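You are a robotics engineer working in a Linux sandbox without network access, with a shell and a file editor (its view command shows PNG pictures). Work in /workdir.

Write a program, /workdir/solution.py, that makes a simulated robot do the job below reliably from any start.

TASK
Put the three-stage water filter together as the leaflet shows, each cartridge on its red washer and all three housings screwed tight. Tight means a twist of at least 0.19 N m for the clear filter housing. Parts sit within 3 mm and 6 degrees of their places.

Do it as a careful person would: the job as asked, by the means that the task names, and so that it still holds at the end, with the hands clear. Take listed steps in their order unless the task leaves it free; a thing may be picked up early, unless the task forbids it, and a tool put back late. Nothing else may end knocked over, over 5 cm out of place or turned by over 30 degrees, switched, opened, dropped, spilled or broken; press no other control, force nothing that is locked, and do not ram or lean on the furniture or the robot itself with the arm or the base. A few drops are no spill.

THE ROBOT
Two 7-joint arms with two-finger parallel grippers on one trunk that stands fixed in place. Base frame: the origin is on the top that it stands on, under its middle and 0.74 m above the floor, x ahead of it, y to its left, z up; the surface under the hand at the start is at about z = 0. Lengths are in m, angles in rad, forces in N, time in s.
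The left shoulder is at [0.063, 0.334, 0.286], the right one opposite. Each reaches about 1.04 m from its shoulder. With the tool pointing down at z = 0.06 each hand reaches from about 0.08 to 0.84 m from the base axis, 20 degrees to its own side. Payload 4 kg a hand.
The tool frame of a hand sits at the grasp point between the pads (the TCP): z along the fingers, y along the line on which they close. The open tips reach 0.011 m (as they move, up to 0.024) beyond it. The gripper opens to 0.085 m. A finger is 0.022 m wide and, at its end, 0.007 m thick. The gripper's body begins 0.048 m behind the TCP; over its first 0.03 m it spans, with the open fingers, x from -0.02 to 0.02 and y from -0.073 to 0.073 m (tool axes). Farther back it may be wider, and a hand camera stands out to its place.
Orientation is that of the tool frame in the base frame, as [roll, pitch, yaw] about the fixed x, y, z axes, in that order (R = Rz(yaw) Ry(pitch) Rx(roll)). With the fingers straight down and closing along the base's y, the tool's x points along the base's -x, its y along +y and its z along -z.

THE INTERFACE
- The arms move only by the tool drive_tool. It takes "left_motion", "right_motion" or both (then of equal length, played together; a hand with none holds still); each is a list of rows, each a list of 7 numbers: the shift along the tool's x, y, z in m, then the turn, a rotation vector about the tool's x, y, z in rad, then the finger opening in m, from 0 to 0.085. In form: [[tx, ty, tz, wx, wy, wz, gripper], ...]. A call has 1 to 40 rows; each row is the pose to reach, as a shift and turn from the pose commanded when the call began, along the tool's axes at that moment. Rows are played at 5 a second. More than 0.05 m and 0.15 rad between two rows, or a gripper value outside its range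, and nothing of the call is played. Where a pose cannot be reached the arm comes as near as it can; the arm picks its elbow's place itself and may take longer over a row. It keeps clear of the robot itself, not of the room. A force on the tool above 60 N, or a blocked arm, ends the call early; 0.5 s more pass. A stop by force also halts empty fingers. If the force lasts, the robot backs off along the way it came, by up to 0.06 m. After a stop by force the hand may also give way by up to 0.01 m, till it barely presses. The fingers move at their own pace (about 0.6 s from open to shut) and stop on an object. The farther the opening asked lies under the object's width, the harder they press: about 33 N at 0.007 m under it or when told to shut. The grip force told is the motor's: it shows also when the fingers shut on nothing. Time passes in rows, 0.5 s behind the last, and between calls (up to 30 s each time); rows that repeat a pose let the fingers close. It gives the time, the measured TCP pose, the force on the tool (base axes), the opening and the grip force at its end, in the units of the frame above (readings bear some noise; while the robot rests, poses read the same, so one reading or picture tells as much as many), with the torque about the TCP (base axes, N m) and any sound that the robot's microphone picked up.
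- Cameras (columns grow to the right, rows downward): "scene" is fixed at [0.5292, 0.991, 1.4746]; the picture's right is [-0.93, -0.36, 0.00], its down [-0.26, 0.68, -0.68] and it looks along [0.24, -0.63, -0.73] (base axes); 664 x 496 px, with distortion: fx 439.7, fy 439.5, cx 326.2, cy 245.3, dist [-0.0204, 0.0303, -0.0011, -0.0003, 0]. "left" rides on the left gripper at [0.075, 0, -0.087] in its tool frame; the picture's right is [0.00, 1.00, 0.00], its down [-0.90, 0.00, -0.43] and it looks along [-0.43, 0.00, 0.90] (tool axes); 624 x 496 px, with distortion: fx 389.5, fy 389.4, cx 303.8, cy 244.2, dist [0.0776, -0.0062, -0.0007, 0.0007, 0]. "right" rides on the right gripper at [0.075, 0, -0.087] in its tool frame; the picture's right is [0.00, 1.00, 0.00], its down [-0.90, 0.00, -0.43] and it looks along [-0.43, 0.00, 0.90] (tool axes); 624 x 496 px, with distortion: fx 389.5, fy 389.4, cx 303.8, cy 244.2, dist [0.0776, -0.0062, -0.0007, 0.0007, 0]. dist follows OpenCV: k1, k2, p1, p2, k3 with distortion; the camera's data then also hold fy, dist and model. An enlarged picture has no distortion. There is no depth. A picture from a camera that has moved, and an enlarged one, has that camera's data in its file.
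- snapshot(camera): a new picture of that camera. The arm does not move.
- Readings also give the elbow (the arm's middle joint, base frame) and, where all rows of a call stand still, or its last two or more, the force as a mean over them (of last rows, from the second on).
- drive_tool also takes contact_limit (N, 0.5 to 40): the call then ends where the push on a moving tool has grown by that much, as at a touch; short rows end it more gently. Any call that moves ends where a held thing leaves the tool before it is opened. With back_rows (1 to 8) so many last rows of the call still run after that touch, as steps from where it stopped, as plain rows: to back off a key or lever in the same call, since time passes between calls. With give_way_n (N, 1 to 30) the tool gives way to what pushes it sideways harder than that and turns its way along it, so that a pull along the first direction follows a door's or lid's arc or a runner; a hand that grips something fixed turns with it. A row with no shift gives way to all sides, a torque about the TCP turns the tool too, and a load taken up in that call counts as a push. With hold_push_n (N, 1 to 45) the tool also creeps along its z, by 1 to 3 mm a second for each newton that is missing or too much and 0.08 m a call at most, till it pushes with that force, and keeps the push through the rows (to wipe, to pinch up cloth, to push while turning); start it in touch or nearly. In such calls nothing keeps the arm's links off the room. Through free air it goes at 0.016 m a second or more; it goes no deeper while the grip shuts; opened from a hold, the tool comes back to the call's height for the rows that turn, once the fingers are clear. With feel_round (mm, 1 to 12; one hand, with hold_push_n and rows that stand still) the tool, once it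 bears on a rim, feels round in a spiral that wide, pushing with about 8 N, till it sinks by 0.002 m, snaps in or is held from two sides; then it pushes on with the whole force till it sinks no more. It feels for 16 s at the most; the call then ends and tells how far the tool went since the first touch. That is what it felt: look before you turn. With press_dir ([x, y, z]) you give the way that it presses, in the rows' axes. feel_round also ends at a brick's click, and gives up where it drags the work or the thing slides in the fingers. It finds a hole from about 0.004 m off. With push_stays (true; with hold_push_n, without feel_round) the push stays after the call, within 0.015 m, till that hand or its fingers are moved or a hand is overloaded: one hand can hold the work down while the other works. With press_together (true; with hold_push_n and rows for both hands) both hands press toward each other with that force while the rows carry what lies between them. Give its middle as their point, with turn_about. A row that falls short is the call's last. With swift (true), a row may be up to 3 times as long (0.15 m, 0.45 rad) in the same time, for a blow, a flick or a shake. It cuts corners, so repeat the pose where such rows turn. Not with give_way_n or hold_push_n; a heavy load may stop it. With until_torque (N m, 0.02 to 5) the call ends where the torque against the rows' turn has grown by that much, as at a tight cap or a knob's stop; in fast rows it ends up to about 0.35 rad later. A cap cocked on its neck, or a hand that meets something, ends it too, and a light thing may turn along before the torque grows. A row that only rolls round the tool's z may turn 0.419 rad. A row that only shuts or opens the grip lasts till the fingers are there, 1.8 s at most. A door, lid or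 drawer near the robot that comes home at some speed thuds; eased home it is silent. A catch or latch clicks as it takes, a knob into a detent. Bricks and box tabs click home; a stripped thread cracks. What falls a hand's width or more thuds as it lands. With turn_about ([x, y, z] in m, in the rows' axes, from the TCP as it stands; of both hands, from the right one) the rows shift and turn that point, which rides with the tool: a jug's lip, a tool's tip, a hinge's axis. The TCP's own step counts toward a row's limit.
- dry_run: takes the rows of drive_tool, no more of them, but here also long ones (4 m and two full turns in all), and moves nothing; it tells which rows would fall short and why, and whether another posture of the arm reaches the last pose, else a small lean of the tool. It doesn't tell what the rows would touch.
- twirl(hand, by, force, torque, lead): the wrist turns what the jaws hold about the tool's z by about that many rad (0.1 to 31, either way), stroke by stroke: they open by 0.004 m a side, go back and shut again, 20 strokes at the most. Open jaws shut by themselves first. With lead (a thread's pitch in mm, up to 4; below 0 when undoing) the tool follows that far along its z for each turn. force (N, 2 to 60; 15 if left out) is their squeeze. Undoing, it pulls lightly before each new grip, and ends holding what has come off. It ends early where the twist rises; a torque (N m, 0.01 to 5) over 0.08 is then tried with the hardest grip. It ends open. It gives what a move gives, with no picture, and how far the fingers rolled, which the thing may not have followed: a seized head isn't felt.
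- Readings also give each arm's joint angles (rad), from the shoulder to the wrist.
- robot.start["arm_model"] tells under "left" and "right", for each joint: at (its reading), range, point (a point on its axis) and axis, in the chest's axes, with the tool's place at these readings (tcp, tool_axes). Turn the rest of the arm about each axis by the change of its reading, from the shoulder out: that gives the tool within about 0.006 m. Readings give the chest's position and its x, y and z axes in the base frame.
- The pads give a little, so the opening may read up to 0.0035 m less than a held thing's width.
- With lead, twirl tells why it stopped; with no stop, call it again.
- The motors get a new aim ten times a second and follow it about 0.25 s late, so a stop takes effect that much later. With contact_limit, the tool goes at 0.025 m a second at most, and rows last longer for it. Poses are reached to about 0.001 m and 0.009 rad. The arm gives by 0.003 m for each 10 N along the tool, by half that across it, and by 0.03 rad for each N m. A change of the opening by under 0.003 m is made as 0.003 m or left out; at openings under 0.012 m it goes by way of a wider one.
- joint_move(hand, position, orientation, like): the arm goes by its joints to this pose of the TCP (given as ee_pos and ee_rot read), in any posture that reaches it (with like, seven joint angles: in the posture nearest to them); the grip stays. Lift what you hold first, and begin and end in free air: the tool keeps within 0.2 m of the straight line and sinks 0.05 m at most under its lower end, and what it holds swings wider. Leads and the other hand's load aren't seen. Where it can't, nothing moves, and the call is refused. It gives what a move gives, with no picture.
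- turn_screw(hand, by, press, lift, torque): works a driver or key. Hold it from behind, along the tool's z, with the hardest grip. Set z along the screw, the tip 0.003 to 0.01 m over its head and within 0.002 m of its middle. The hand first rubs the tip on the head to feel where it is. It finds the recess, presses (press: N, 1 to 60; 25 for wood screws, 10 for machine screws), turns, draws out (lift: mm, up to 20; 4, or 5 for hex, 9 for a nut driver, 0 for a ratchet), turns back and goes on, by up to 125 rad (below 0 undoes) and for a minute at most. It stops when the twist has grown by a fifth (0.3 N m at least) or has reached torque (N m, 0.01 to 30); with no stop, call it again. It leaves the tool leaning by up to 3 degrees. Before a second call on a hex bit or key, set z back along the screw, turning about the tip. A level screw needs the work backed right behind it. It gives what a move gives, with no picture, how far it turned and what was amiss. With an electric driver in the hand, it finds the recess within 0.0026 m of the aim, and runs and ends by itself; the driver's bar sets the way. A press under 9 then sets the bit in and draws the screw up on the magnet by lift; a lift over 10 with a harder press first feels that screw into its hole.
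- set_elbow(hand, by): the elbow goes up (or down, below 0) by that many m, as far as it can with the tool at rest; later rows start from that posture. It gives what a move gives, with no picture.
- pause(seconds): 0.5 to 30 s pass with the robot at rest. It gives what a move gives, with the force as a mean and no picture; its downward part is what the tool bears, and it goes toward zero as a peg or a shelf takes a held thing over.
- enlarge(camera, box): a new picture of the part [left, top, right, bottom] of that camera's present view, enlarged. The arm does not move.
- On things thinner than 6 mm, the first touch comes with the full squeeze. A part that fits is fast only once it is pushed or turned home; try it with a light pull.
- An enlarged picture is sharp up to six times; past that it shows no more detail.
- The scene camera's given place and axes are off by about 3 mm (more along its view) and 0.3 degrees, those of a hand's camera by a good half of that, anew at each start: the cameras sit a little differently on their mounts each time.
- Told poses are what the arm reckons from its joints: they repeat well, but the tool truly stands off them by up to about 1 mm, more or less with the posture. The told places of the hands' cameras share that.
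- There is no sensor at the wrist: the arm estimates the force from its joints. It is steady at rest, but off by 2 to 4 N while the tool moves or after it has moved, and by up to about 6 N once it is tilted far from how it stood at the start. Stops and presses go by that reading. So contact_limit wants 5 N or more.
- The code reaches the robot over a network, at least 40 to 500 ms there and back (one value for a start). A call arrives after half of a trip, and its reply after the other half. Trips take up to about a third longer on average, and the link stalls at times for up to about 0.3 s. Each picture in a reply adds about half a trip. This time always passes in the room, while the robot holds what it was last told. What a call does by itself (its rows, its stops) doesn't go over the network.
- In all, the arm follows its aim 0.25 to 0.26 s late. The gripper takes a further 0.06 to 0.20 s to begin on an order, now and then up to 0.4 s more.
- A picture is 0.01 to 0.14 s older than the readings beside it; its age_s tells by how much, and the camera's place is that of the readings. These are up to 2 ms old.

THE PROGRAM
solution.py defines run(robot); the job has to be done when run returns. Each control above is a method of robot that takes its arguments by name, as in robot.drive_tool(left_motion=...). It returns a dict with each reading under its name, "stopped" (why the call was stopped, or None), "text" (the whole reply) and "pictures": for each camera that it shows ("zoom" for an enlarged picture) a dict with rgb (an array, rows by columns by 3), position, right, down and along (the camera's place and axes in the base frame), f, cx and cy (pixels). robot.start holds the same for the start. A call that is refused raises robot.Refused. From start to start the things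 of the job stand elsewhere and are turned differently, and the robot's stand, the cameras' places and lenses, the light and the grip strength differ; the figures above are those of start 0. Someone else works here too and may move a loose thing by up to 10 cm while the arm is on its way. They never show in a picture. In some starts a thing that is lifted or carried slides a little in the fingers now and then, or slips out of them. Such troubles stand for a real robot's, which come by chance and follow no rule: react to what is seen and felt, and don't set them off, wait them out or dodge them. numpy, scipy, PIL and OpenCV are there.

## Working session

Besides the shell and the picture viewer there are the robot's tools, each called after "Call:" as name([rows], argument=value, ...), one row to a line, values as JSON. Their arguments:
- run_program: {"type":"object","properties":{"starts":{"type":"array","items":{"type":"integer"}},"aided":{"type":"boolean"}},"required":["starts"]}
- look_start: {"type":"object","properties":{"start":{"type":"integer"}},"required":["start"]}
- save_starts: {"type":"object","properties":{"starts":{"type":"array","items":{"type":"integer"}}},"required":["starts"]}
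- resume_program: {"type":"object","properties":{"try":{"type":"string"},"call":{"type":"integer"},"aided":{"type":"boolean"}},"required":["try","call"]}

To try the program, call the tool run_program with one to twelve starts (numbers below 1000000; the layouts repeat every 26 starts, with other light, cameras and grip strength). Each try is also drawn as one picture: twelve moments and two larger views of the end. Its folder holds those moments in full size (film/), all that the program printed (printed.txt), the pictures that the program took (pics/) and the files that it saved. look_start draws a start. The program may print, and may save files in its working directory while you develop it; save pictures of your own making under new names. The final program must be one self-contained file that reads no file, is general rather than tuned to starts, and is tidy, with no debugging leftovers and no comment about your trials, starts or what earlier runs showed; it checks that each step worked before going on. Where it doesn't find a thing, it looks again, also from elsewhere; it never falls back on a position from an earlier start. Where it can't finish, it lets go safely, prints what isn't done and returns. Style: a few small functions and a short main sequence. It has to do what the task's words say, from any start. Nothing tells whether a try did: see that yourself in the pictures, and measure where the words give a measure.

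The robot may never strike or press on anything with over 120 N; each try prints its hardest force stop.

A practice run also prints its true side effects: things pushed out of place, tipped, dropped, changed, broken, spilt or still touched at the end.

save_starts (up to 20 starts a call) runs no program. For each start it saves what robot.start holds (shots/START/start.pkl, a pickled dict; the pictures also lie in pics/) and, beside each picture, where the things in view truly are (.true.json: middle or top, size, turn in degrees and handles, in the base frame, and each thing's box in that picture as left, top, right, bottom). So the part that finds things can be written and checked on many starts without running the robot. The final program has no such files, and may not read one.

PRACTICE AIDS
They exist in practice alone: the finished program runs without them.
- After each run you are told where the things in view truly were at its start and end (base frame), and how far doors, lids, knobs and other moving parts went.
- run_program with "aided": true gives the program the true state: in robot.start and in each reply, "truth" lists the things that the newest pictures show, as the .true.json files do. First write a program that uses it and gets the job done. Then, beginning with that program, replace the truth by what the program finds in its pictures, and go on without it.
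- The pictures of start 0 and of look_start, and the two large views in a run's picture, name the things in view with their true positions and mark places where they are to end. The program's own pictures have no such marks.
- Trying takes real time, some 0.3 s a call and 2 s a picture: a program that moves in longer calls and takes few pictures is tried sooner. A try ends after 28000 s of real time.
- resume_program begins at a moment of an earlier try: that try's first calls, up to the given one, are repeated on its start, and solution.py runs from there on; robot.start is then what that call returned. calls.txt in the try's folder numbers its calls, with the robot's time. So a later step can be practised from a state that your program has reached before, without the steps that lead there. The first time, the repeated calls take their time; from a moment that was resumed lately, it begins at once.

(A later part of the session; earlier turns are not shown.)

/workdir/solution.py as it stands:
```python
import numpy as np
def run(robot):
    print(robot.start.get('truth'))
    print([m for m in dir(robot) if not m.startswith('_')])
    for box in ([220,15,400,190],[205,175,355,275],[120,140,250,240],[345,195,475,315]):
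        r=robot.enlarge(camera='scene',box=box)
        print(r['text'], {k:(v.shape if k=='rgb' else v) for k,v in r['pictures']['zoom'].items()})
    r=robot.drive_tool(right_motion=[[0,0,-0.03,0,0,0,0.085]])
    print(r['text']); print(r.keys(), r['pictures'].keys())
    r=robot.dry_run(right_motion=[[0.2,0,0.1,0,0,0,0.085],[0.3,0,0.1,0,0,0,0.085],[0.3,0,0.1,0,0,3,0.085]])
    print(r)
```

View /workdir/runs/003_start7/pics/001_zoom.png

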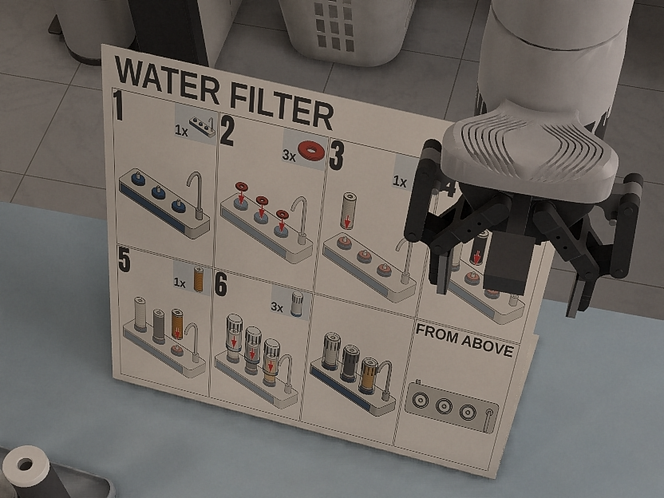

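View /workdir/runs/003_start7/pics/002_zoom.png

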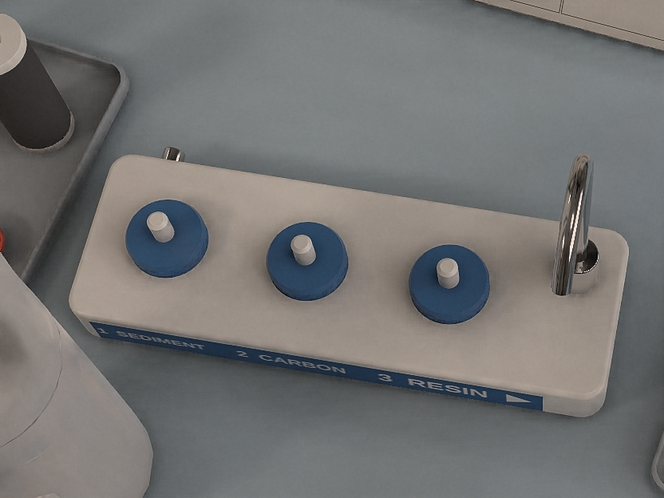

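View /workdir/runs/003_start7/pics/004_zoom.png

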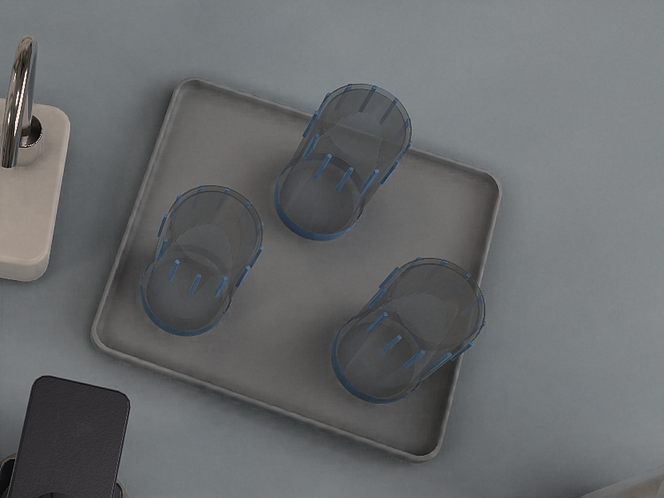

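View /workdir/runs/003_start7/film.png

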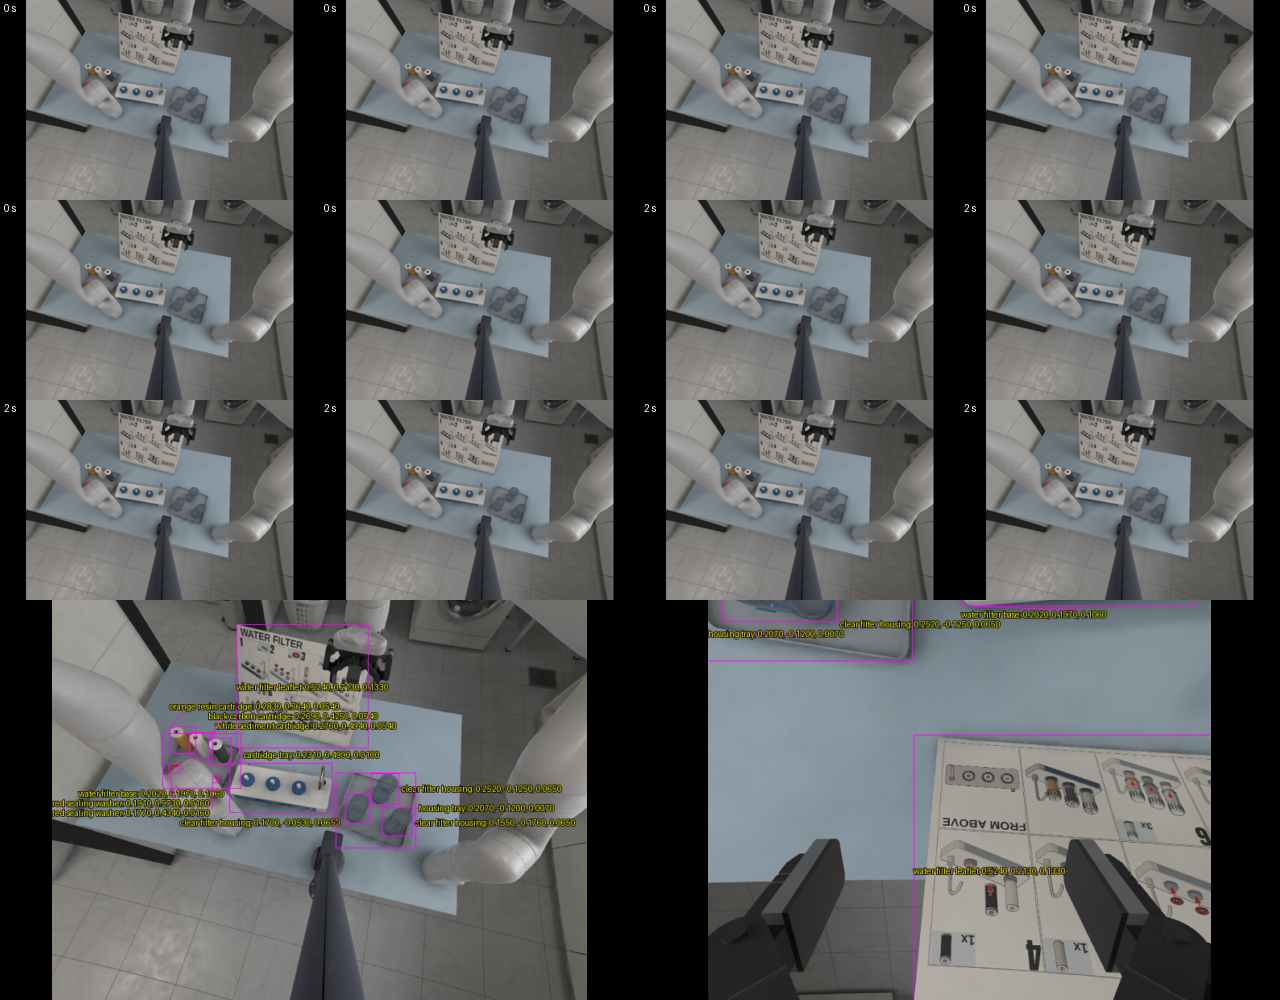

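```bash
mkdir -p /workdir/dev; cd /workdir/dev; cat > lib0.py <<'E'
import numpy as np, cv2, pickle
from scipy.spatial.transform import Rotation as Rot
np.set_printoptions(precision=4,suppress=True,linewidth=200)
def down(yaw,tilt=0.0):
    """tool frame; yaw = direction of tool x (camera side); tilt>0 leans the wrist toward the camera side"""
    x=np.array([np.cos(yaw),np.sin(yaw),0]);z=np.array([0,0,-1.]);y=np.cross(z,x)
    return np.column_stack([x,y,z])@Rot.from_rotvec([0,-tilt,0]).as_matrix()
class Hand:
    def __init__(s,robot,side):
        s.robot=robot;s.side=side;s.grip=robot.start[side+'_width'];s.grip=min(s.grip,0.085);s.note(robot.start)
    def note(s,r):
        s.r=r
        s.p=np.array(r[s.side+'_ee_pos']);s.R=Rot.from_euler('xyz',r[s.side+'_ee_rot']).as_matrix()
        s.q=np.array(r[s.side+'_joint angles']);s.F=np.array(r[s.side+'_force']);s.T=np.array(r[s.side+'_wrist_torque']);s.w=r[s.side+'_width']
    def show(s,tag=''):
        r=s.r
        print(tag,'t',r['time'],'p',s.p,'rot',np.array(r[s.side+'_ee_rot']),'F',s.F,'T',s.T,'w',s.w,'g',r[s.side+'_grip_force'],'q',s.q,'stop',r['stopped'],flush=True)
    def extra(s):
        keys=('time','left_','right_','chest','head')
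        print('   |',' | '.join(l for l in s.r['text'].split('\n') if not l.startswith(keys)))
    def go(s,p=None,R=None,grip=None,step=0.04,turn=0.13,hold=0,**kw):
        p=s.p if p is None else np.array(p,float);R=s.R if R is None else R
        if grip is not None:s.grip=grip
        while True:
            d=s.R.T@(p-s.p);w=Rot.from_matrix(s.R.T@R).as_rotvec()
            n=int(max(1,np.ceil(np.linalg.norm(d)/step),np.ceil(np.linalg.norm(w)/turn)))
            m=min(n,40-hold)
            rows=[[*(d*i/n),*(w*i/n),s.grip] for i in range(1,m+1)]
            rows+=[rows[-1]]*hold
            s.note(s.robot.drive_tool(**{s.side+'_motion':[[float(v) for v in r] for r in rows]},**kw))
            if m==n or s.r['stopped']:break
        return s.r
    def snap(s):
        r=s.robot.snapshot(camera=s.side);return r['pictures'][s.side]
def truth(r,name):
    return [t for t in r['truth'] if name in t['name']]
E
cat > e1.py <<'E'
def run(robot):
    R=Hand(robot,'right');L=Hand(robot,'left')
    L.go([0.45,0.42,0.35]);L.show('L')
    L.go([0.40,0.29,0.2]);L.snap()
    robot.enlarge(camera='left',box=[150,60,460,310])
    R.go([0.40,-0.03,0.31]);R.show('R');R.snap()
    R.go([0.37,-0.10,0.20],down(-np.pi/2));R.show('R');R.snap()
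    R.go([0.36,-0.11,0.12]);R.show('R');R.snap()
    robot.enlarge(camera='right',box=[200,130,410,300])
    R.go([0.36,-0.11,0.22]);R.go([0.47,-0.32,0.22],down(0));R.show('R');R.snap()
    R.go([0.475,-0.32,0.07]);R.show('R');R.snap()
    robot.enlarge(camera='right',box=[200,130,410,300])
    R.go([0.47,-0.32,0.3]);R.go([0.47,-0.05,0.3])
    R.go([0.48,-0.05,0.10],down(0,0.9));R.show('R');R.snap()
    R.go([0.48,0.10,0.14],down(0,0.9));R.show('R');R.snap()
E
cat lib0.py e1.py > ../solution.py
```

```text
(no output)
```

Call:
run_program(starts=[12])

```text
start 12: the program ran to its end; ended at 19 s after 23 calls; force stops 0; side effects: none; picture: runs/004_start12/film.png
truly, at the start (base frame, m): water filter base middle [0.372, -0.018, 0.106], turned 90.0 degrees; red sealing washer middle [0.468, -0.385, 0.016], turned 90.0 degrees; red sealing washer middle [0.468, -0.315, 0.016], turned 90.0 degrees; red sealing washer middle [0.468, -0.245, 0.016], turned 90.0 degrees; white sediment cartridge middle [0.375, -0.315, 0.054], turned 90.0 degrees; black carbon cartridge middle [0.375, -0.245, 0.054], turned 90.0 degrees; orange resin cartridge middle [0.375, -0.385, 0.054], turned 90.0 degrees; clear filter housing middle [0.465, 0.233, 0.065], turned 90.0 degrees; clear filter housing middle [0.375, 0.295, 0.065], turned 90.0 degrees; clear filter housing middle [0.465, 0.357, 0.065], turned 90.0 degrees; rack crank middle [0.3, -0.59, 0.492], turned to 0.0 degrees (shut 0.0, open 1080.0); cartridge tray middle [0.42, -0.315, 0.01], turned 90.0 degrees; housing tray middle [0.42, 0.295, 0.007], turned 90.0 degrees; water filter leaflet middle [0.177, 0.018, 0.133], turned 93.0 degrees
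truly, at the end (base frame, m): water filter base middle [0.372, -0.018, 0.106], turned 90.0 degrees; red sealing washer middle [0.468, -0.385, 0.016], turned 90.0 degrees; red sealing washer middle [0.468, -0.315, 0.016], turned 90.0 degrees; red sealing washer middle [0.468, -0.245, 0.016], turned 90.0 degrees; white sediment cartridge middle [0.375, -0.315, 0.054], turned 90.0 degrees; black carbon cartridge middle [0.375, -0.245, 0.054], turned 90.0 degrees; orange resin cartridge middle [0.375, -0.385, 0.054], turned 90.0 degrees; clear filter housing middle [0.465, 0.233, 0.065], turned 90.0 degrees; clear filter housing middle [0.375, 0.295, 0.065], turned 90.0 degrees; clear filter housing middle [0.465, 0.357, 0.065], turned 90.0 degrees; housing tray middle [0.42, 0.295, 0.007], turned 90.0 degrees; cartridge tray middle [0.42, -0.315, 0.01], turned 90.0 degrees; water filter leaflet middle [0.177, 0.018, 0.133], turned 93.0 degrees
truly, parts that move: rack crank turns from 0 (shut) to 1080 (open) degrees: 0 at the start, 0 to 0 on the way, 0 at the end
L t 3.0 p [0.4496 0.4209 0.3508] rot [-3.14   0.003  3.141] F [ 0.6 -1.3  1. ] T [ 0.28 -0.18 -0.04] w 0.0852 g 0.0 q [-0.953  0.365 -1.042  1.457  0.312  1.496  3.061] stop None
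R t 7.7 p [ 0.3997 -0.0307  0.3101] rot [ 3.138 -0.002  3.137] F [-2.4  1.9 -2.6] T [-0.34 -0.39 -0.02] w 0.0852 g 0.1 q [ 3.063 -0.75   1.623  1.447  0.747  1.621  1.768] stop None
R t 11.0 p [ 0.3702 -0.0995  0.1998] rot [-3.14   0.002 -1.576] F [-1.7  2.8 -1. ] T [-0.4  -0.11  0.03] w 0.0852 g 0.1 q [ 2.909 -1.121  1.297  1.892  1.058  1.663  2.96 ] stop None
R t 12.3 p [ 0.3598 -0.1106  0.1202] rot [-3.138 -0.002 -1.578] F [-3.1  2.3 -0.4] T [-0.37 -0.39  0.06] w 0.0852 g 0.1 q [ 2.904 -1.229  1.415  2.059  1.201  1.545  2.862] stop None
R t 15.1 p [ 0.3755 -0.1414  0.2198] rot [-3.138 -0.004 -1.334] F [-2.7 -0.4 -1.9] T [ 0.11 -0.33  0.05] w 0.0852 g 0.1 q [ 2.944 -1.356  0.962  1.909  1.126  2.049  3.061] stop None
R t 15.9 p [ 0.3777 -0.1495  0.2117] rot [-3.138 -0.004 -1.344] F [ 0.   0.1 -1.3] T [ 0.08  0.08 -0.02] w 0.0852 g 0.0 q [ 2.922 -1.374  0.965  1.93   1.134  2.046  3.063] stop None
R t 18.5 p [ 0.3784 -0.1482  0.2136] rot [-3.133  0.002 -1.344] F [-3.4 -0.5 -1.8] T [ 0.02 -0.51  0.09] w 0.0852 g 0.1 q [ 2.92  -1.37   0.96   1.929  1.136  2.044  3.065] stop None
R t 19.3 p [ 0.378  -0.1468  0.2135] rot [-3.133  0.002 -1.344] F [-4.1 -1.2 -2. ] T [ 0.15 -0.57  0.09] w 0.0852 g 0.1 q [ 2.923 -1.37   0.962  1.929  1.136  2.042  3.063] stop None
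```

```bash
cd /workdir; ls runs/004_start12/pics/*.png; cat > dev/mont.py <<'E'
import sys,cv2,numpy as np
def mont(files,out,cols=2,scale=1.0):
    ims=[]
    for f in files:
        im=cv2.imread(f) if isinstance(f,str) else f
        w,h=int(624*scale),int(496*scale)
        k=min(w/im.shape[1],h/im.shape[0])
        im=cv2.resize(im,None,fx=k,fy=k,interpolation=cv2.INTER_AREA)
        c=np.zeros((h,w,3),np.uint8);c[:im.shape[0],:im.shape[1]]=im[:h,:w]
        if isinstance(f,str):cv2.putText(c,f.split('/')[-1][:-4],(4,14),0,0.45,(0,255,255),1)
        ims.append(c)
    while len(ims)%cols: ims.append(np.zeros_like(ims[0]))
    cv2.imwrite(out,np.vstack([np.hstack(ims[i:i+cols]) for i in range(0,len(ims),cols)]))
if __name__=='__main__':
    mont(sys.argv[4:],sys.argv[1],int(sys.argv[2]),float(sys.argv[3]))
E
python3 dev/mont.py view/m.jpg 3 1 $(ls runs/004_start12/pics/*.png | sed -n 4,9p)
```

```text
runs/004_start12/pics/000_left.png
runs/004_start12/pics/000_right.png
runs/004_start12/pics/000_scene.png
runs/004_start12/pics/003_left.png
runs/004_start12/pics/004_zoom.png
runs/004_start12/pics/007_right.png
runs/004_start12/pics/010_right.png
runs/004_start12/pics/012_right.png
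runs/004_start12/pics/013_zoom.png
runs/004_start12/pics/016_right.png
runs/004_start12/pics/018_right.png
runs/004_start12/pics/020_zoom.png
runs/004_start12/pics/024_right.png
runs/004_start12/pics/026_right.png
```

View /workdir/view/m.jpg

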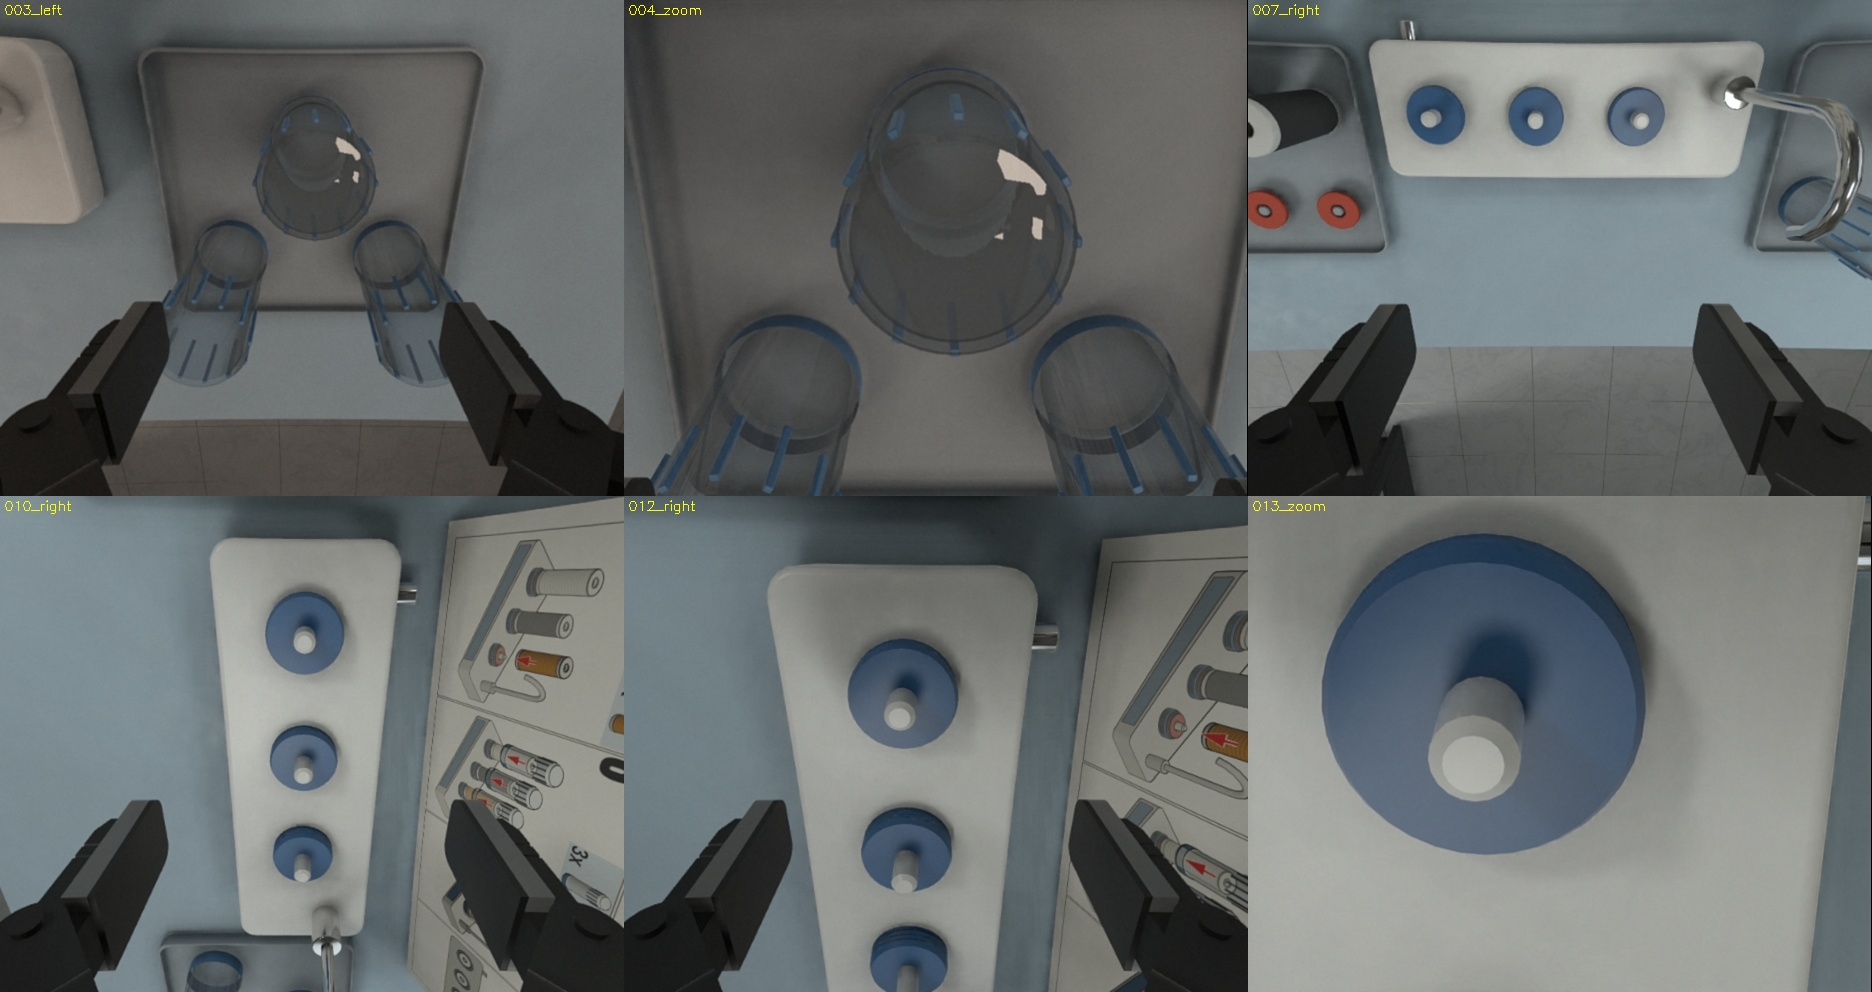

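```bash
cd /workdir; cat > dev/cam.py <<'E'
import numpy as np, cv2, json
np.set_printoptions(precision=4,suppress=True,linewidth=200)
def load(path):
    path=path[:-4] if path.endswith('.png') else path
    p=json.load(open(path+'.json'))
    p={k:(np.array(v) if isinstance(v,list) else v) for k,v in p.items()}
    p['rgb']=cv2.imread(path+'.png')[:,:,::-1].copy()
    return p
def KD(p):
    return np.array([[p['f'],0,p['cx']],[0,p.get('fy',p['f']),p['cy']],[0,0,1]]),np.array(p.get('dist',np.zeros(5)),float)
def Rc(p): return np.array([p['right'],p['down'],p['along']])
def ray(p,uv):
    K,D=KD(p);n=cv2.undistortPoints(np.array(uv,float).reshape(-1,1,2),K,D).reshape(-1,2)
    d=np.c_[n,np.ones(len(n))]@Rc(p);return d/np.linalg.norm(d,axis=1)[:,None]
def onz(p,uv,z):
    d=ray(p,uv);return p['position']+d*((z-p['position'][2])/d[:,2])[:,None]
def proj(p,X):
    K,D=KD(p);c=(np.array(X,float).reshape(-1,3)-p['position'])@Rc(p).T
    return cv2.projectPoints(c,np.zeros(3),np.zeros(3),K,D)[0].reshape(-1,2)
def tri(obs):
    A=np.zeros((3,3));b=np.zeros(3)
    for p,uv in obs:
        d=ray(p,uv)[0];M=np.eye(3)-np.outer(d,d);A+=M;b+=M@p['position']
    X=np.linalg.solve(A,b)
    return X,[np.round(proj(p,X)[0]-uv,1) for p,uv in obs]
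E
cat > /tmp/t.py <<'E'
import sys;sys.path.insert(0,'/workdir/dev')
from cam import *
d='runs/004_start12/pics/'
a,b,c,z=[load(d+n) for n in ('007_right','010_right','012_right','013_zoom')]
print(z['rgb'].shape)
print('tips')
print(tri([(a,(182,118)),(b,(304,145)),(c,(275,220))]))
print(tri([(a,(287,121)),(b,(303,279)),(c,(280,387))]))
print(tri([(a,(393,121)),(b,(302,379))]))
print('corners')
for zz in (0.03,0.035,0.04):
    print(zz,onz(a,[(123,42),(515,44),(142,176),(492,176)],zz).round(3).tolist())
E
python3 /tmp/t.py; python3 dev/mont.py view/m.jpg 3 1 $(ls runs/004_start12/pics/*.png | sed -n 10,12p)
```

```text
(497, 624, 3)
tips
(array([ 0.3699, -0.1285,  0.063 ]), [array([-0.1,  1. ]), array([0.2, 1.6]), array([ 1.4, -1.8])])
(array([ 0.371 , -0.0433,  0.0664]), [array([-0.1,  0.2]), array([0.1, 0.5]), array([ 0. , -0.6])])
(array([0.3721, 0.0428, 0.0657]), [array([0. , 0.3]), array([ 0.3, -0.1])])
corners
0.03 [[0.316, -0.176, 0.03], [0.32, 0.143, 0.03], [0.426, -0.183, 0.03], [0.429, 0.148, 0.03]]
0.035 [[0.316, -0.174, 0.035], [0.32, 0.14, 0.035], [0.425, -0.181, 0.035], [0.427, 0.146, 0.035]]
0.04 [[0.316, -0.172, 0.04], [0.32, 0.138, 0.04], [0.423, -0.179, 0.04], [0.426, 0.144, 0.04]]
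```

```bash
cd /workdir; cat > /tmp/t.py <<'E'
import pickle,numpy as np
from scipy.spatial.transform import Rotation as Rot
np.set_printoptions(precision=4,suppress=True,linewidth=200)
for s in (0,5):
  d=pickle.load(open(f'shots/{s}/start.pkl','rb'))
  for side in ('left','right'):
    m=d['arm_model'][side]
    R=np.eye(3);t=np.zeros(3);P=[];A=[]
    for i in range(7):
        a=np.array(m['axis'][i]);a/=np.linalg.norm(a);p=np.array(m['point'][i])
        P.append(R@p+t);A.append(R@a)
        Ri=Rot.from_rotvec(a*(-m['at'][i])).as_matrix()
        t=R@(p-Ri@p)+t;R=R@Ri
    if s==0 or side=='left':
      print(side);print(np.c_[P,A]);print(R@np.array(m['tcp'])+t);print((R@np.array(m['tool_axes']).T).T)
E
python3 /tmp/t.py
```

```text
left
[[ 0.06    0.33   -0.1283  0.      0.     -1.    ]
 [ 0.06    0.3353  0.      0.0001  1.      0.    ]
 [ 0.06    0.3417  0.2105 -0.      0.      1.    ]
 [ 0.06    0.3354  0.4208 -0.      1.      0.    ]
 [ 0.0599  0.329   0.6292  0.      0.      1.    ]
 [ 0.0599  0.3288  0.7351  0.0001  1.      0.    ]
 [ 0.0599  0.3286  0.9025 -0.0001 -0.      1.    ]]
[0.0599 0.3285 1.0446]
[[-1.      0.0001 -0.0001]
 [-0.0001 -1.     -0.    ]
 [-0.0001 -0.      1.    ]]
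right
[[ 0.06   -0.33   -0.1283  0.      0.      1.    ]
 [ 0.06   -0.3354  0.     -0.      1.      0.    ]
 [ 0.0599 -0.3417  0.2104 -0.     -0.     -1.    ]
 [ 0.06   -0.3353  0.4208 -0.      1.      0.    ]
 [ 0.06   -0.329   0.6292  0.0001  0.0001 -1.    ]
 [ 0.0599 -0.3287  0.7351 -0.0001  1.      0.0001]
 [ 0.0599 -0.3286  0.9026  0.      0.     -1.    ]]
[ 0.0599 -0.3287  1.0446]
[[-1. -0. -0.]
 [ 0. -1. -0.]
 [-0. -0.  1.]]
left
[[ 0.06    0.33   -0.1283  0.      0.     -1.    ]
 [ 0.06    0.3354  0.     -0.0001  1.      0.    ]
 [ 0.06    0.3417  0.2104  0.0001 -0.      1.    ]
 [ 0.06    0.3354  0.4207  0.      1.     -0.    ]
 [ 0.06    0.329   0.6292  0.      0.      1.    ]
 [ 0.0599  0.3288  0.7351 -0.0001  1.     -0.    ]
 [ 0.06    0.3287  0.9026 -0.0001  0.      1.    ]]
[0.06   0.3287 1.0446]
[[-1.     -0.0001 -0.0001]
 [ 0.0001 -1.      0.    ]
 [-0.0001  0.      1.    ]]
```

```bash
cd /workdir/dev; cat > kin.py <<'E'

def turns(axis, angles):
    return Rot.from_rotvec(np.multiply.outer(np.asarray(angles, float), axis)).as_matrix()
def wrap(a):
    return (a + np.pi) % (2 * np.pi) - np.pi
def zyz(M):
    a = np.arctan2(M[:, 1, 2], M[:, 0, 2]); b = np.arccos(np.clip(M[:, 2, 2], -1, 1)); c = np.arctan2(M[:, 2, 1], -M[:, 2, 0])
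    return np.stack([np.c_[a, b, c], np.c_[wrap(a + np.pi), -b, wrap(c + np.pi)]])
class Chain:
    def __init__(s, start, side):
        m = start['arm_model'][side]; chest = np.array(start['chest position'])
        s.P = np.array(m['point']) + chest; s.A = np.array(m['axis']); s.A /= np.linalg.norm(s.A, axis=1)[:, None]
        s.at = np.array(m['at']); s.tcp = np.array(m['tcp']) + chest; s.R0 = np.array(m['tool_axes']).T
        s.lo, s.hi = np.array(m['range']).T
        pts, axes, p, R = s.fk(np.zeros((1, 7)))
        s.sign = np.sign(axes[0].sum(1)); s.Rz = R[0]
        s.S = np.r_[pts[0, 0, :2], pts[0, 1, 2]]
        s.L = np.diff(np.r_[pts[0, [1, 3, 5], 2], p[0, 2]])
    def fk(s, q):
        q = np.atleast_2d(q); R = np.tile(np.eye(3), (len(q), 1, 1)); t = np.zeros((len(q), 3)); pts = []; axes = []
        for P, A, d in zip(s.P, s.A, (q - s.at).T):
            pts.append(R @ P + t); axes.append(R @ A)
            R = R @ turns(A, d); t = pts[-1] - R @ P
        return np.stack(pts, 1), np.stack(axes, 1), R @ s.tcp + t, R @ s.R0
    def ik(s, p, R, swivels=np.radians(np.arange(-90, 91, 10))):
        a, b, c = s.L
        v = p - c * R[:, 2] - s.S; d = np.linalg.norm(v)
        if not abs(a - b) < d < a + b: return np.zeros((0, 7))
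        bend = np.arccos((d * d - a * a - b * b) / (2 * a * b)); lift = np.arccos((a * a + d * d - b * b) / (2 * a * d))
        flat = Rot.from_euler('ZY', [np.arctan2(v[1], v[0]), np.arccos(v[2] / d) - lift]).as_matrix()
        upper = turns(v / d, swivels) @ flat
        wrist = (upper @ turns([0, 1, 0], bend)).transpose(0, 2, 1) @ R @ s.Rz.T
        q = np.concatenate([np.c_[u, np.full(len(u), bend), w] for u in zyz(upper) for w in zyz(wrist)]) * s.sign
        return q
    def margin(s, q):
        return np.minimum(q - s.lo, s.hi - q).min(-1)
E
cat lib0.py kin.py > /tmp/k.py; cat >> /tmp/k.py <<'E'
d=pickle.load(open('/workdir/shots/12/start.pkl','rb'))
for side in ('left','right'):
    c=Chain(d,side);print(c.sign,c.S,c.L)
    p=np.array([0.4,0.05,0.1]);R=down(0.3,-0.2)
    q=c.ik(p,R);_,_,pp,RR=c.fk(q)
    print(len(q),np.linalg.norm(pp-p,axis=1).max(),np.abs(RR-R).max())
    print(q[np.argmax(c.margin(q))],c.margin(q).max())
E
python3 /tmp/k.py
```

```text
[-1.  1.  1.  1.  1.  1.  1.] [0.06  0.33  0.286] [0.4208 0.3143 0.3095]
76 0.024911864920724343 0.00022433174599600925
[ 0.0336  1.0114 -1.3824  1.9343  1.2593  1.3371 -2.1774] 0.5963914258455547
[ 1.  1. -1.  1. -1.  1. -1.] [ 0.06  -0.33   0.286] [0.4208 0.3144 0.3095]
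76 0.0248998042177737 0.0003699799716911367
[ 1.6434  1.1549  1.4726  1.7691 -1.254   1.2165  0.3913] 0.7615831550029815
```

```bash
cd /workdir/dev; cat >> kin.py <<'E'
    def follow(s, q, p, R, rounds=3):
        for _ in range(rounds):
            pts, axes, pp, RR = s.fk(q)
            e = np.c_[p - pp, Rot.from_matrix(R @ RR.transpose(0, 2, 1)).as_rotvec()]
            J = np.concatenate([np.cross(axes, pp[:, None] - pts), axes], 2)
            q = q + (J @ np.linalg.solve(J.transpose(0, 2, 1) @ J + 1e-5 * np.eye(6), e[..., None]))[..., 0]
        return q
def fly(h,p,R,low=None):
    c=Chain(h.robot.start,h.side);p=np.array(p,float)
    q=c.ik(p,R,np.radians(np.arange(-40,41,10)));q=c.follow(q,p,R);m=c.margin(q)
    if low is not None:
        m=np.minimum(m,c.margin(c.follow(q,np.array(low,float),R,6)))
    cost=-3*np.minimum(m,0.4)+0.1*np.abs(q-h.q).sum(1)+0.2*np.abs(np.sin(q[:,2]))+100*(m<0)
    k=q[np.argmin(cost)];print('plan',k,m[np.argmin(cost)])
    h.note(h.robot.joint_move(hand=h.side,position=p.tolist(),orientation=Rot.from_matrix(R).as_euler('xyz').tolist(),like=k.tolist()))
    h.show('fly');h.extra()
def zoom(h,X,size=120):
    pic=h.robot.start['pictures'][h.side]
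    c=h.p+h.R@np.array([0.075,0,-0.087]);M=np.array([[0,1,0],[-0.9023,0,-0.4311],[-0.4311,0,0.9023]])@h.R.T
    v=M@(np.array(X)-c);u=np.array([pic['cx'],pic['cy']])+pic['f']*v[:2]/v[2]
    return h.robot.enlarge(camera=h.side,box=[int(max(0,u[0]-size*.63)),int(max(0,u[1]-size/2)),int(min(624,u[0]+size*.63)),int(min(496,u[1]+size/2))])['pictures']['zoom']
E
cat > e2.py <<'E'
def run(robot):
    R=Hand(robot,'right');L=Hand(robot,'left')
    fly(L,[0.40,0.50,0.35],down(0))
    R.go(R.p+[0,0,0.05])
    s1=np.array([0.372,-0.128,0.05])
    fly(R,[0.45,-0.128,0.3],down(0,0.5))
    R.go([0.39,-0.128,0.12],down(0,0.7));R.show();R.snap();zoom(R,s1)
    R.go([0.39,-0.128,0.2],down(0,0.0));R.go([0.372,-0.128,0.09]);R.show();zoom(R,s1,140)
    R.go([0.372,-0.128,0.2]);R.go([0.468,-0.245,0.2],grip=0.055);R.go([0.468,-0.245,0.07]);R.show();R.snap()
    zoom(R,[0.468,-0.245,0.018])
    R.go([0.468,-0.245,0.03],down(0),step=0.01);R.show();R.snap()
    for g in (0.045,0.041,0.038,0.035):
        R.go(grip=g,hold=2);R.show('grip %.3f'%g)
    R.snap()
    R.go([0.468,-0.245,0.13],step=0.02);R.show('lift');R.extra();R.snap();zoom(R,R.p+[0,0,-0.012],200)
    print(truth(R.r,'washer'))
    R.go([0.468,-0.128,0.13]);R.go([0.372,-0.128,0.09]);R.show();zoom(R,R.p+[0,0,-0.02],200)
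    R.go([0.372,-0.128,0.055],step=0.004,contact_limit=6);R.show('down');R.extra();zoom(R,R.p+[0,0,-0.012],200)
    print(truth(R.r,'washer'))
    R.go(grip=0.055,hold=2);R.go([0.372,-0.128,0.1]);zoom(R,s1,140);r=robot.snapshot(camera='right')
    print(truth(r,'washer'),truth(r,'base'))
E
cat lib0.py kin.py e2.py > ../solution.py
```

```text
(no output)
```

Call:
run_program(starts=[12], aided=true)

```text
start 12: the program ran to its end; ended at 41 s after 33 calls; force stops 0; side effects: none; picture: runs/005_start12/film.png
truly, at the start (base frame, m): water filter base middle [0.372, -0.018, 0.106], turned 90.0 degrees; red sealing washer middle [0.468, -0.385, 0.016], turned 90.0 degrees; red sealing washer middle [0.468, -0.315, 0.016], turned 90.0 degrees; red sealing washer middle [0.468, -0.245, 0.016], turned 90.0 degrees; white sediment cartridge middle [0.375, -0.315, 0.054], turned 90.0 degrees; black carbon cartridge middle [0.375, -0.245, 0.054], turned 90.0 degrees; orange resin cartridge middle [0.375, -0.385, 0.054], turned 90.0 degrees; clear filter housing middle [0.465, 0.233, 0.065], turned 90.0 degrees; clear filter housing middle [0.375, 0.295, 0.065], turned 90.0 degrees; clear filter housing middle [0.465, 0.357, 0.065], turned 90.0 degrees; rack crank middle [0.3, -0.59, 0.492], turned to 0.0 degrees (shut 0.0, open 1080.0); cartridge tray middle [0.42, -0.315, 0.01], turned 90.0 degrees; housing tray middle [0.42, 0.295, 0.007], turned 90.0 degrees; water filter leaflet middle [0.177, 0.018, 0.133], turned 93.0 degrees
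truly, at the end (base frame, m): water filter base middle [0.372, -0.018, 0.106], turned 90.0 degrees; red sealing washer middle [0.468, -0.385, 0.016], turned 90.0 degrees; red sealing washer middle [0.468, -0.315, 0.016], turned 90.0 degrees; red sealing washer middle [0.371, -0.128, 0.055], turned 79.0 degrees; white sediment cartridge middle [0.375, -0.315, 0.054], turned 90.0 degrees; black carbon cartridge middle [0.375, -0.245, 0.054], turned 90.0 degrees; orange resin cartridge middle [0.375, -0.385, 0.054], turned 90.0 degrees; clear filter housing middle [0.465, 0.233, 0.065], turned 90.0 degrees; clear filter housing middle [0.375, 0.295, 0.065], turned 90.0 degrees; clear filter housing middle [0.465, 0.357, 0.065], turned 90.0 degrees; cartridge tray middle [0.42, -0.315, 0.01], turned 90.0 degrees; water filter leaflet middle [0.177, 0.018, 0.133], turned 93.0 degrees; housing tray middle [0.42, 0.295, 0.007], turned 90.0 degrees
truly, parts that move: rack crank turns from 0 (shut) to 1080 (open) degrees: 0 at the start, 0 to 0 on the way, 0 at the end
 34.5 p [ 0.4677 -0.2456  0.1305] rot [3.14  0.002 0.002] F [-1.1  0.7 -1.3] T [-0.12 -0.08 -0.03] w 0.04 g 13.2 q [ 0.269  0.473  0.093  1.874 -0.056  0.798 -0.147] stop None
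   | right joints allow a turn about the tool's z of: [4.014, -4.363]
[{'name': 'red sealing washer', 'centre': [0.468, -0.385, 0.016], 'size': [0.04, 0.038, 0.005], 'yaw': 90.0, 'tilt': 0, 'foot_top_z': [0.013, 0.018]}, {'name': 'red sealing washer', 'centre': [0.468, -0.315, 0.016], 'size': [0.04, 0.038, 0.005], 'yaw': 90.0, 'tilt': 0, 'foot_top_z': [0.013, 0.018]}, {'name': 'red sealing washer', 'centre': [0.468, -0.245, 0.116], 'size': [0.04, 0.038, 0.005], 'yaw': 90.0, 'tilt': 0, 'foot_top_z': [0.114, 0.119]}]
 t 37.0 p [ 0.3725 -0.1271  0.0905] rot [ 3.14  -0.002  0.002] F [ 0.3  0.3 -1.6] T [ 0.02  0.23 -0.04] w 0.04 g 13.4 q [ 0.625  0.478  0.07   2.061 -0.052  0.602 -0.52 ] stop None
down t 38.3 p [ 0.3731 -0.1274  0.0855] rot [3.14  0.    0.002] F [-1.1  0.9 -1.9] T [-0.11 -0.11  0.04] w 0.04 g 12.7 q [ 0.621  0.492  0.066  2.063 -0.054  0.59  -0.517] stop stopped in row 3 (right hand): the force on the tool changed by as much as was asked; the commanded pose now lies on the row's line, as far along as the tool got
   | right joints allow a turn about the tool's z of: [3.665, -4.712] | stopped in row 3 (right hand): the force on the tool changed by as much as was asked; the commanded pose now lies on the row's line, as far along as the tool got
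[{'name': 'red sealing washer', 'centre': [0.468, -0.385, 0.016], 'size': [0.04, 0.038, 0.005], 'yaw': 90.0, 'tilt': 0, 'foot_top_z': [0.013, 0.018]}, {'name': 'red sealing washer', 'centre': [0.468, -0.315, 0.016], 'size': [0.04, 0.038, 0.005], 'yaw': 90.0, 'tilt': 0, 'foot_top_z': [0.013, 0.018]}, {'name': 'red sealing washer', 'centre': [0.373, -0.127, 0.071], 'size': [0.04, 0.038, 0.005], 'yaw': 90.0, 'tilt': 5, 'foot_top_z': [0.067, 0.076]}]
[{'name': 'red sealing washer', 'centre': [0.468, -0.385, 0.016], 'size': [0.04, 0.038, 0.005], 'yaw': 90.0, 'tilt': 0, 'foot_top_z': [0.013, 0.018]}, {'name': 'red sealing washer', 'centre': [0.468, -0.315, 0.016], 'size': [0.04, 0.038, 0.005], 'yaw': 90.0, 'tilt': 0, 'foot_top_z': [0.013, 0.018]}, {'name': 'red sealing washer', 'centre': [0.371, -0.128, 0.055], 'size': [0.04, 0.038, 0.005], 'yaw': 79.0, 'tilt': 0, 'foot_top_z': [0.052, 0.057]}] [{'name': 'water filter base', 'centre': [0.372, -0.018, 0.106], 'size': [0.32, 0.11, 0.211], 'yaw': 90.0, 'tilt': 0, 'foot_top_z': [0.0, 0.211]}]
```

```bash
cd /workdir; head -16 runs/005_start12/printed.txt | cut -c1-260; cat runs/005_start12/calls.txt | head -8; python3 dev/mont.py view/m.jpg 3 0.8 $(ls runs/005_start12/pics/*.png | sed -n 4,15p)
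```

```text
plan [-0.4662  0.1636  0.0013  1.5402 -0.0003  1.4379  0.4675] 0.6041454193564166
fly t 6.5 p [0.3995 0.5001 0.35  ] rot [-3.138  0.    -0.004] F [0.7 0.9 0.7] T [ 0.02  0.   -0.04] w 0.0852 g 0.1 q [-0.428  0.162  0.047  1.543 -0.005  1.436  0.478] stop None
   | 
plan [ 0.3567  0.6771  0.0004  1.0291 -0.1782  1.9034 -0.3744] 0.13867773096951064
fly t 16.4 p [ 0.4502 -0.1277  0.2995] rot [-3.14   0.499 -0.002] F [-0.6 -1.2  0.4] T [ 0.1  -0.04 -0.04] w 0.0852 g 0.0 q [ 0.363  0.677  0.014  1.03  -0.185  1.902 -0.37 ] stop None
   | 
 t 18.0 p [ 0.3889 -0.1287  0.1206] rot [-3.14   0.7    0.003] F [-1.5 -0.7 -0.3] T [ 0.07 -0.23  0.  ] w 0.0852 g 0.1 q [ 0.353  0.873 -0.019  1.384 -0.22   1.55  -0.284] stop None
 t 21.2 p [ 0.3718 -0.1282  0.0896] rot [3.138 0.002 0.002] F [-0.8 -0.1  0.3] T [-0.14 -0.02 -0.02] w 0.0852 g 0.2 q [ 0.595  0.482  0.031  2.061 -0.023  0.602 -0.55 ] stop None
 t 25.3 p [ 0.4684 -0.2444  0.0706] rot [3.14  0.    0.002] F [-2.9 -1.4  0.2] T [ 0.13 -0.39  0.02] w 0.0552 g 0.1 q [ 0.262  0.59   0.082  1.93  -0.075  0.625 -0.133] stop None
 t 27.1 p [ 0.4681 -0.2454  0.03  ] rot [3.14  0.    0.002] F [-0.5  1.7  0.3] T [-0.19 -0.09  0.03] w 0.0552 g 0.1 q [ 0.251  0.675  0.07   1.957 -0.086  0.511 -0.122] stop None
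grip 0.045 t 28.6 p [ 0.468  -0.2455  0.03  ] rot [3.14  0.    0.002] F [-0.6  1.7  0.4] T [-0.2  -0.1   0.03] w 0.0452 g 0.1 q [ 0.251  0.675  0.07   1.958 -0.086  0.511 -0.122] stop None
grip 0.041 t 30.0 p [ 0.468  -0.2455  0.0299] rot [3.14  0.    0.002] F [-0.5  1.7  0.3] T [-0.19 -0.08  0.03] w 0.0412 g 0.1 q [ 0.251  0.675  0.07   1.958 -0.086  0.511 -0.122] stop None
grip 0.038 t 31.2 p [ 0.468  -0.2455  0.03  ] rot [3.14  0.    0.002] F [-0.5  1.8  0.4] T [-0.21 -0.09  0.03] w 0.04 g 3.2 q [ 0.251  0.675  0.07   1.957 -0.086  0.511 -0.122] stop None
grip 0.035 t 32.5 p [ 0.468  -0.2455  0.03  ] rot [3.14  0.    0.002] F [-0.6  1.9  0.7] T [-0.22 -0.08  0.03] w 0.04 g 13.4 q [ 0.251  0.675  0.07   1.957 -0.086  0.511 -0.122] stop None
lift t 34.5 p [ 0.4677 -0.2456  0.1305] rot [3.14  0.002 0.002] F [-1.1  0.7 -1.3] T [-0.12 -0.08 -0.03] w 0.04 g 13.2 q [ 0.269  0.473  0.093  1.874 -0.056  0.798 -0.147] stop None
   | right joints allow a turn about the tool's z of: [4.014, -4.363]
1 6.5 s joint_move
2 7.5 s drive_tool
3 16.4 s joint_move
4 18.0 s drive_tool
5 18.1 s snapshot
6 18.2 s enlarge
7 20.0 s drive_tool
8 21.2 s drive_tool
```

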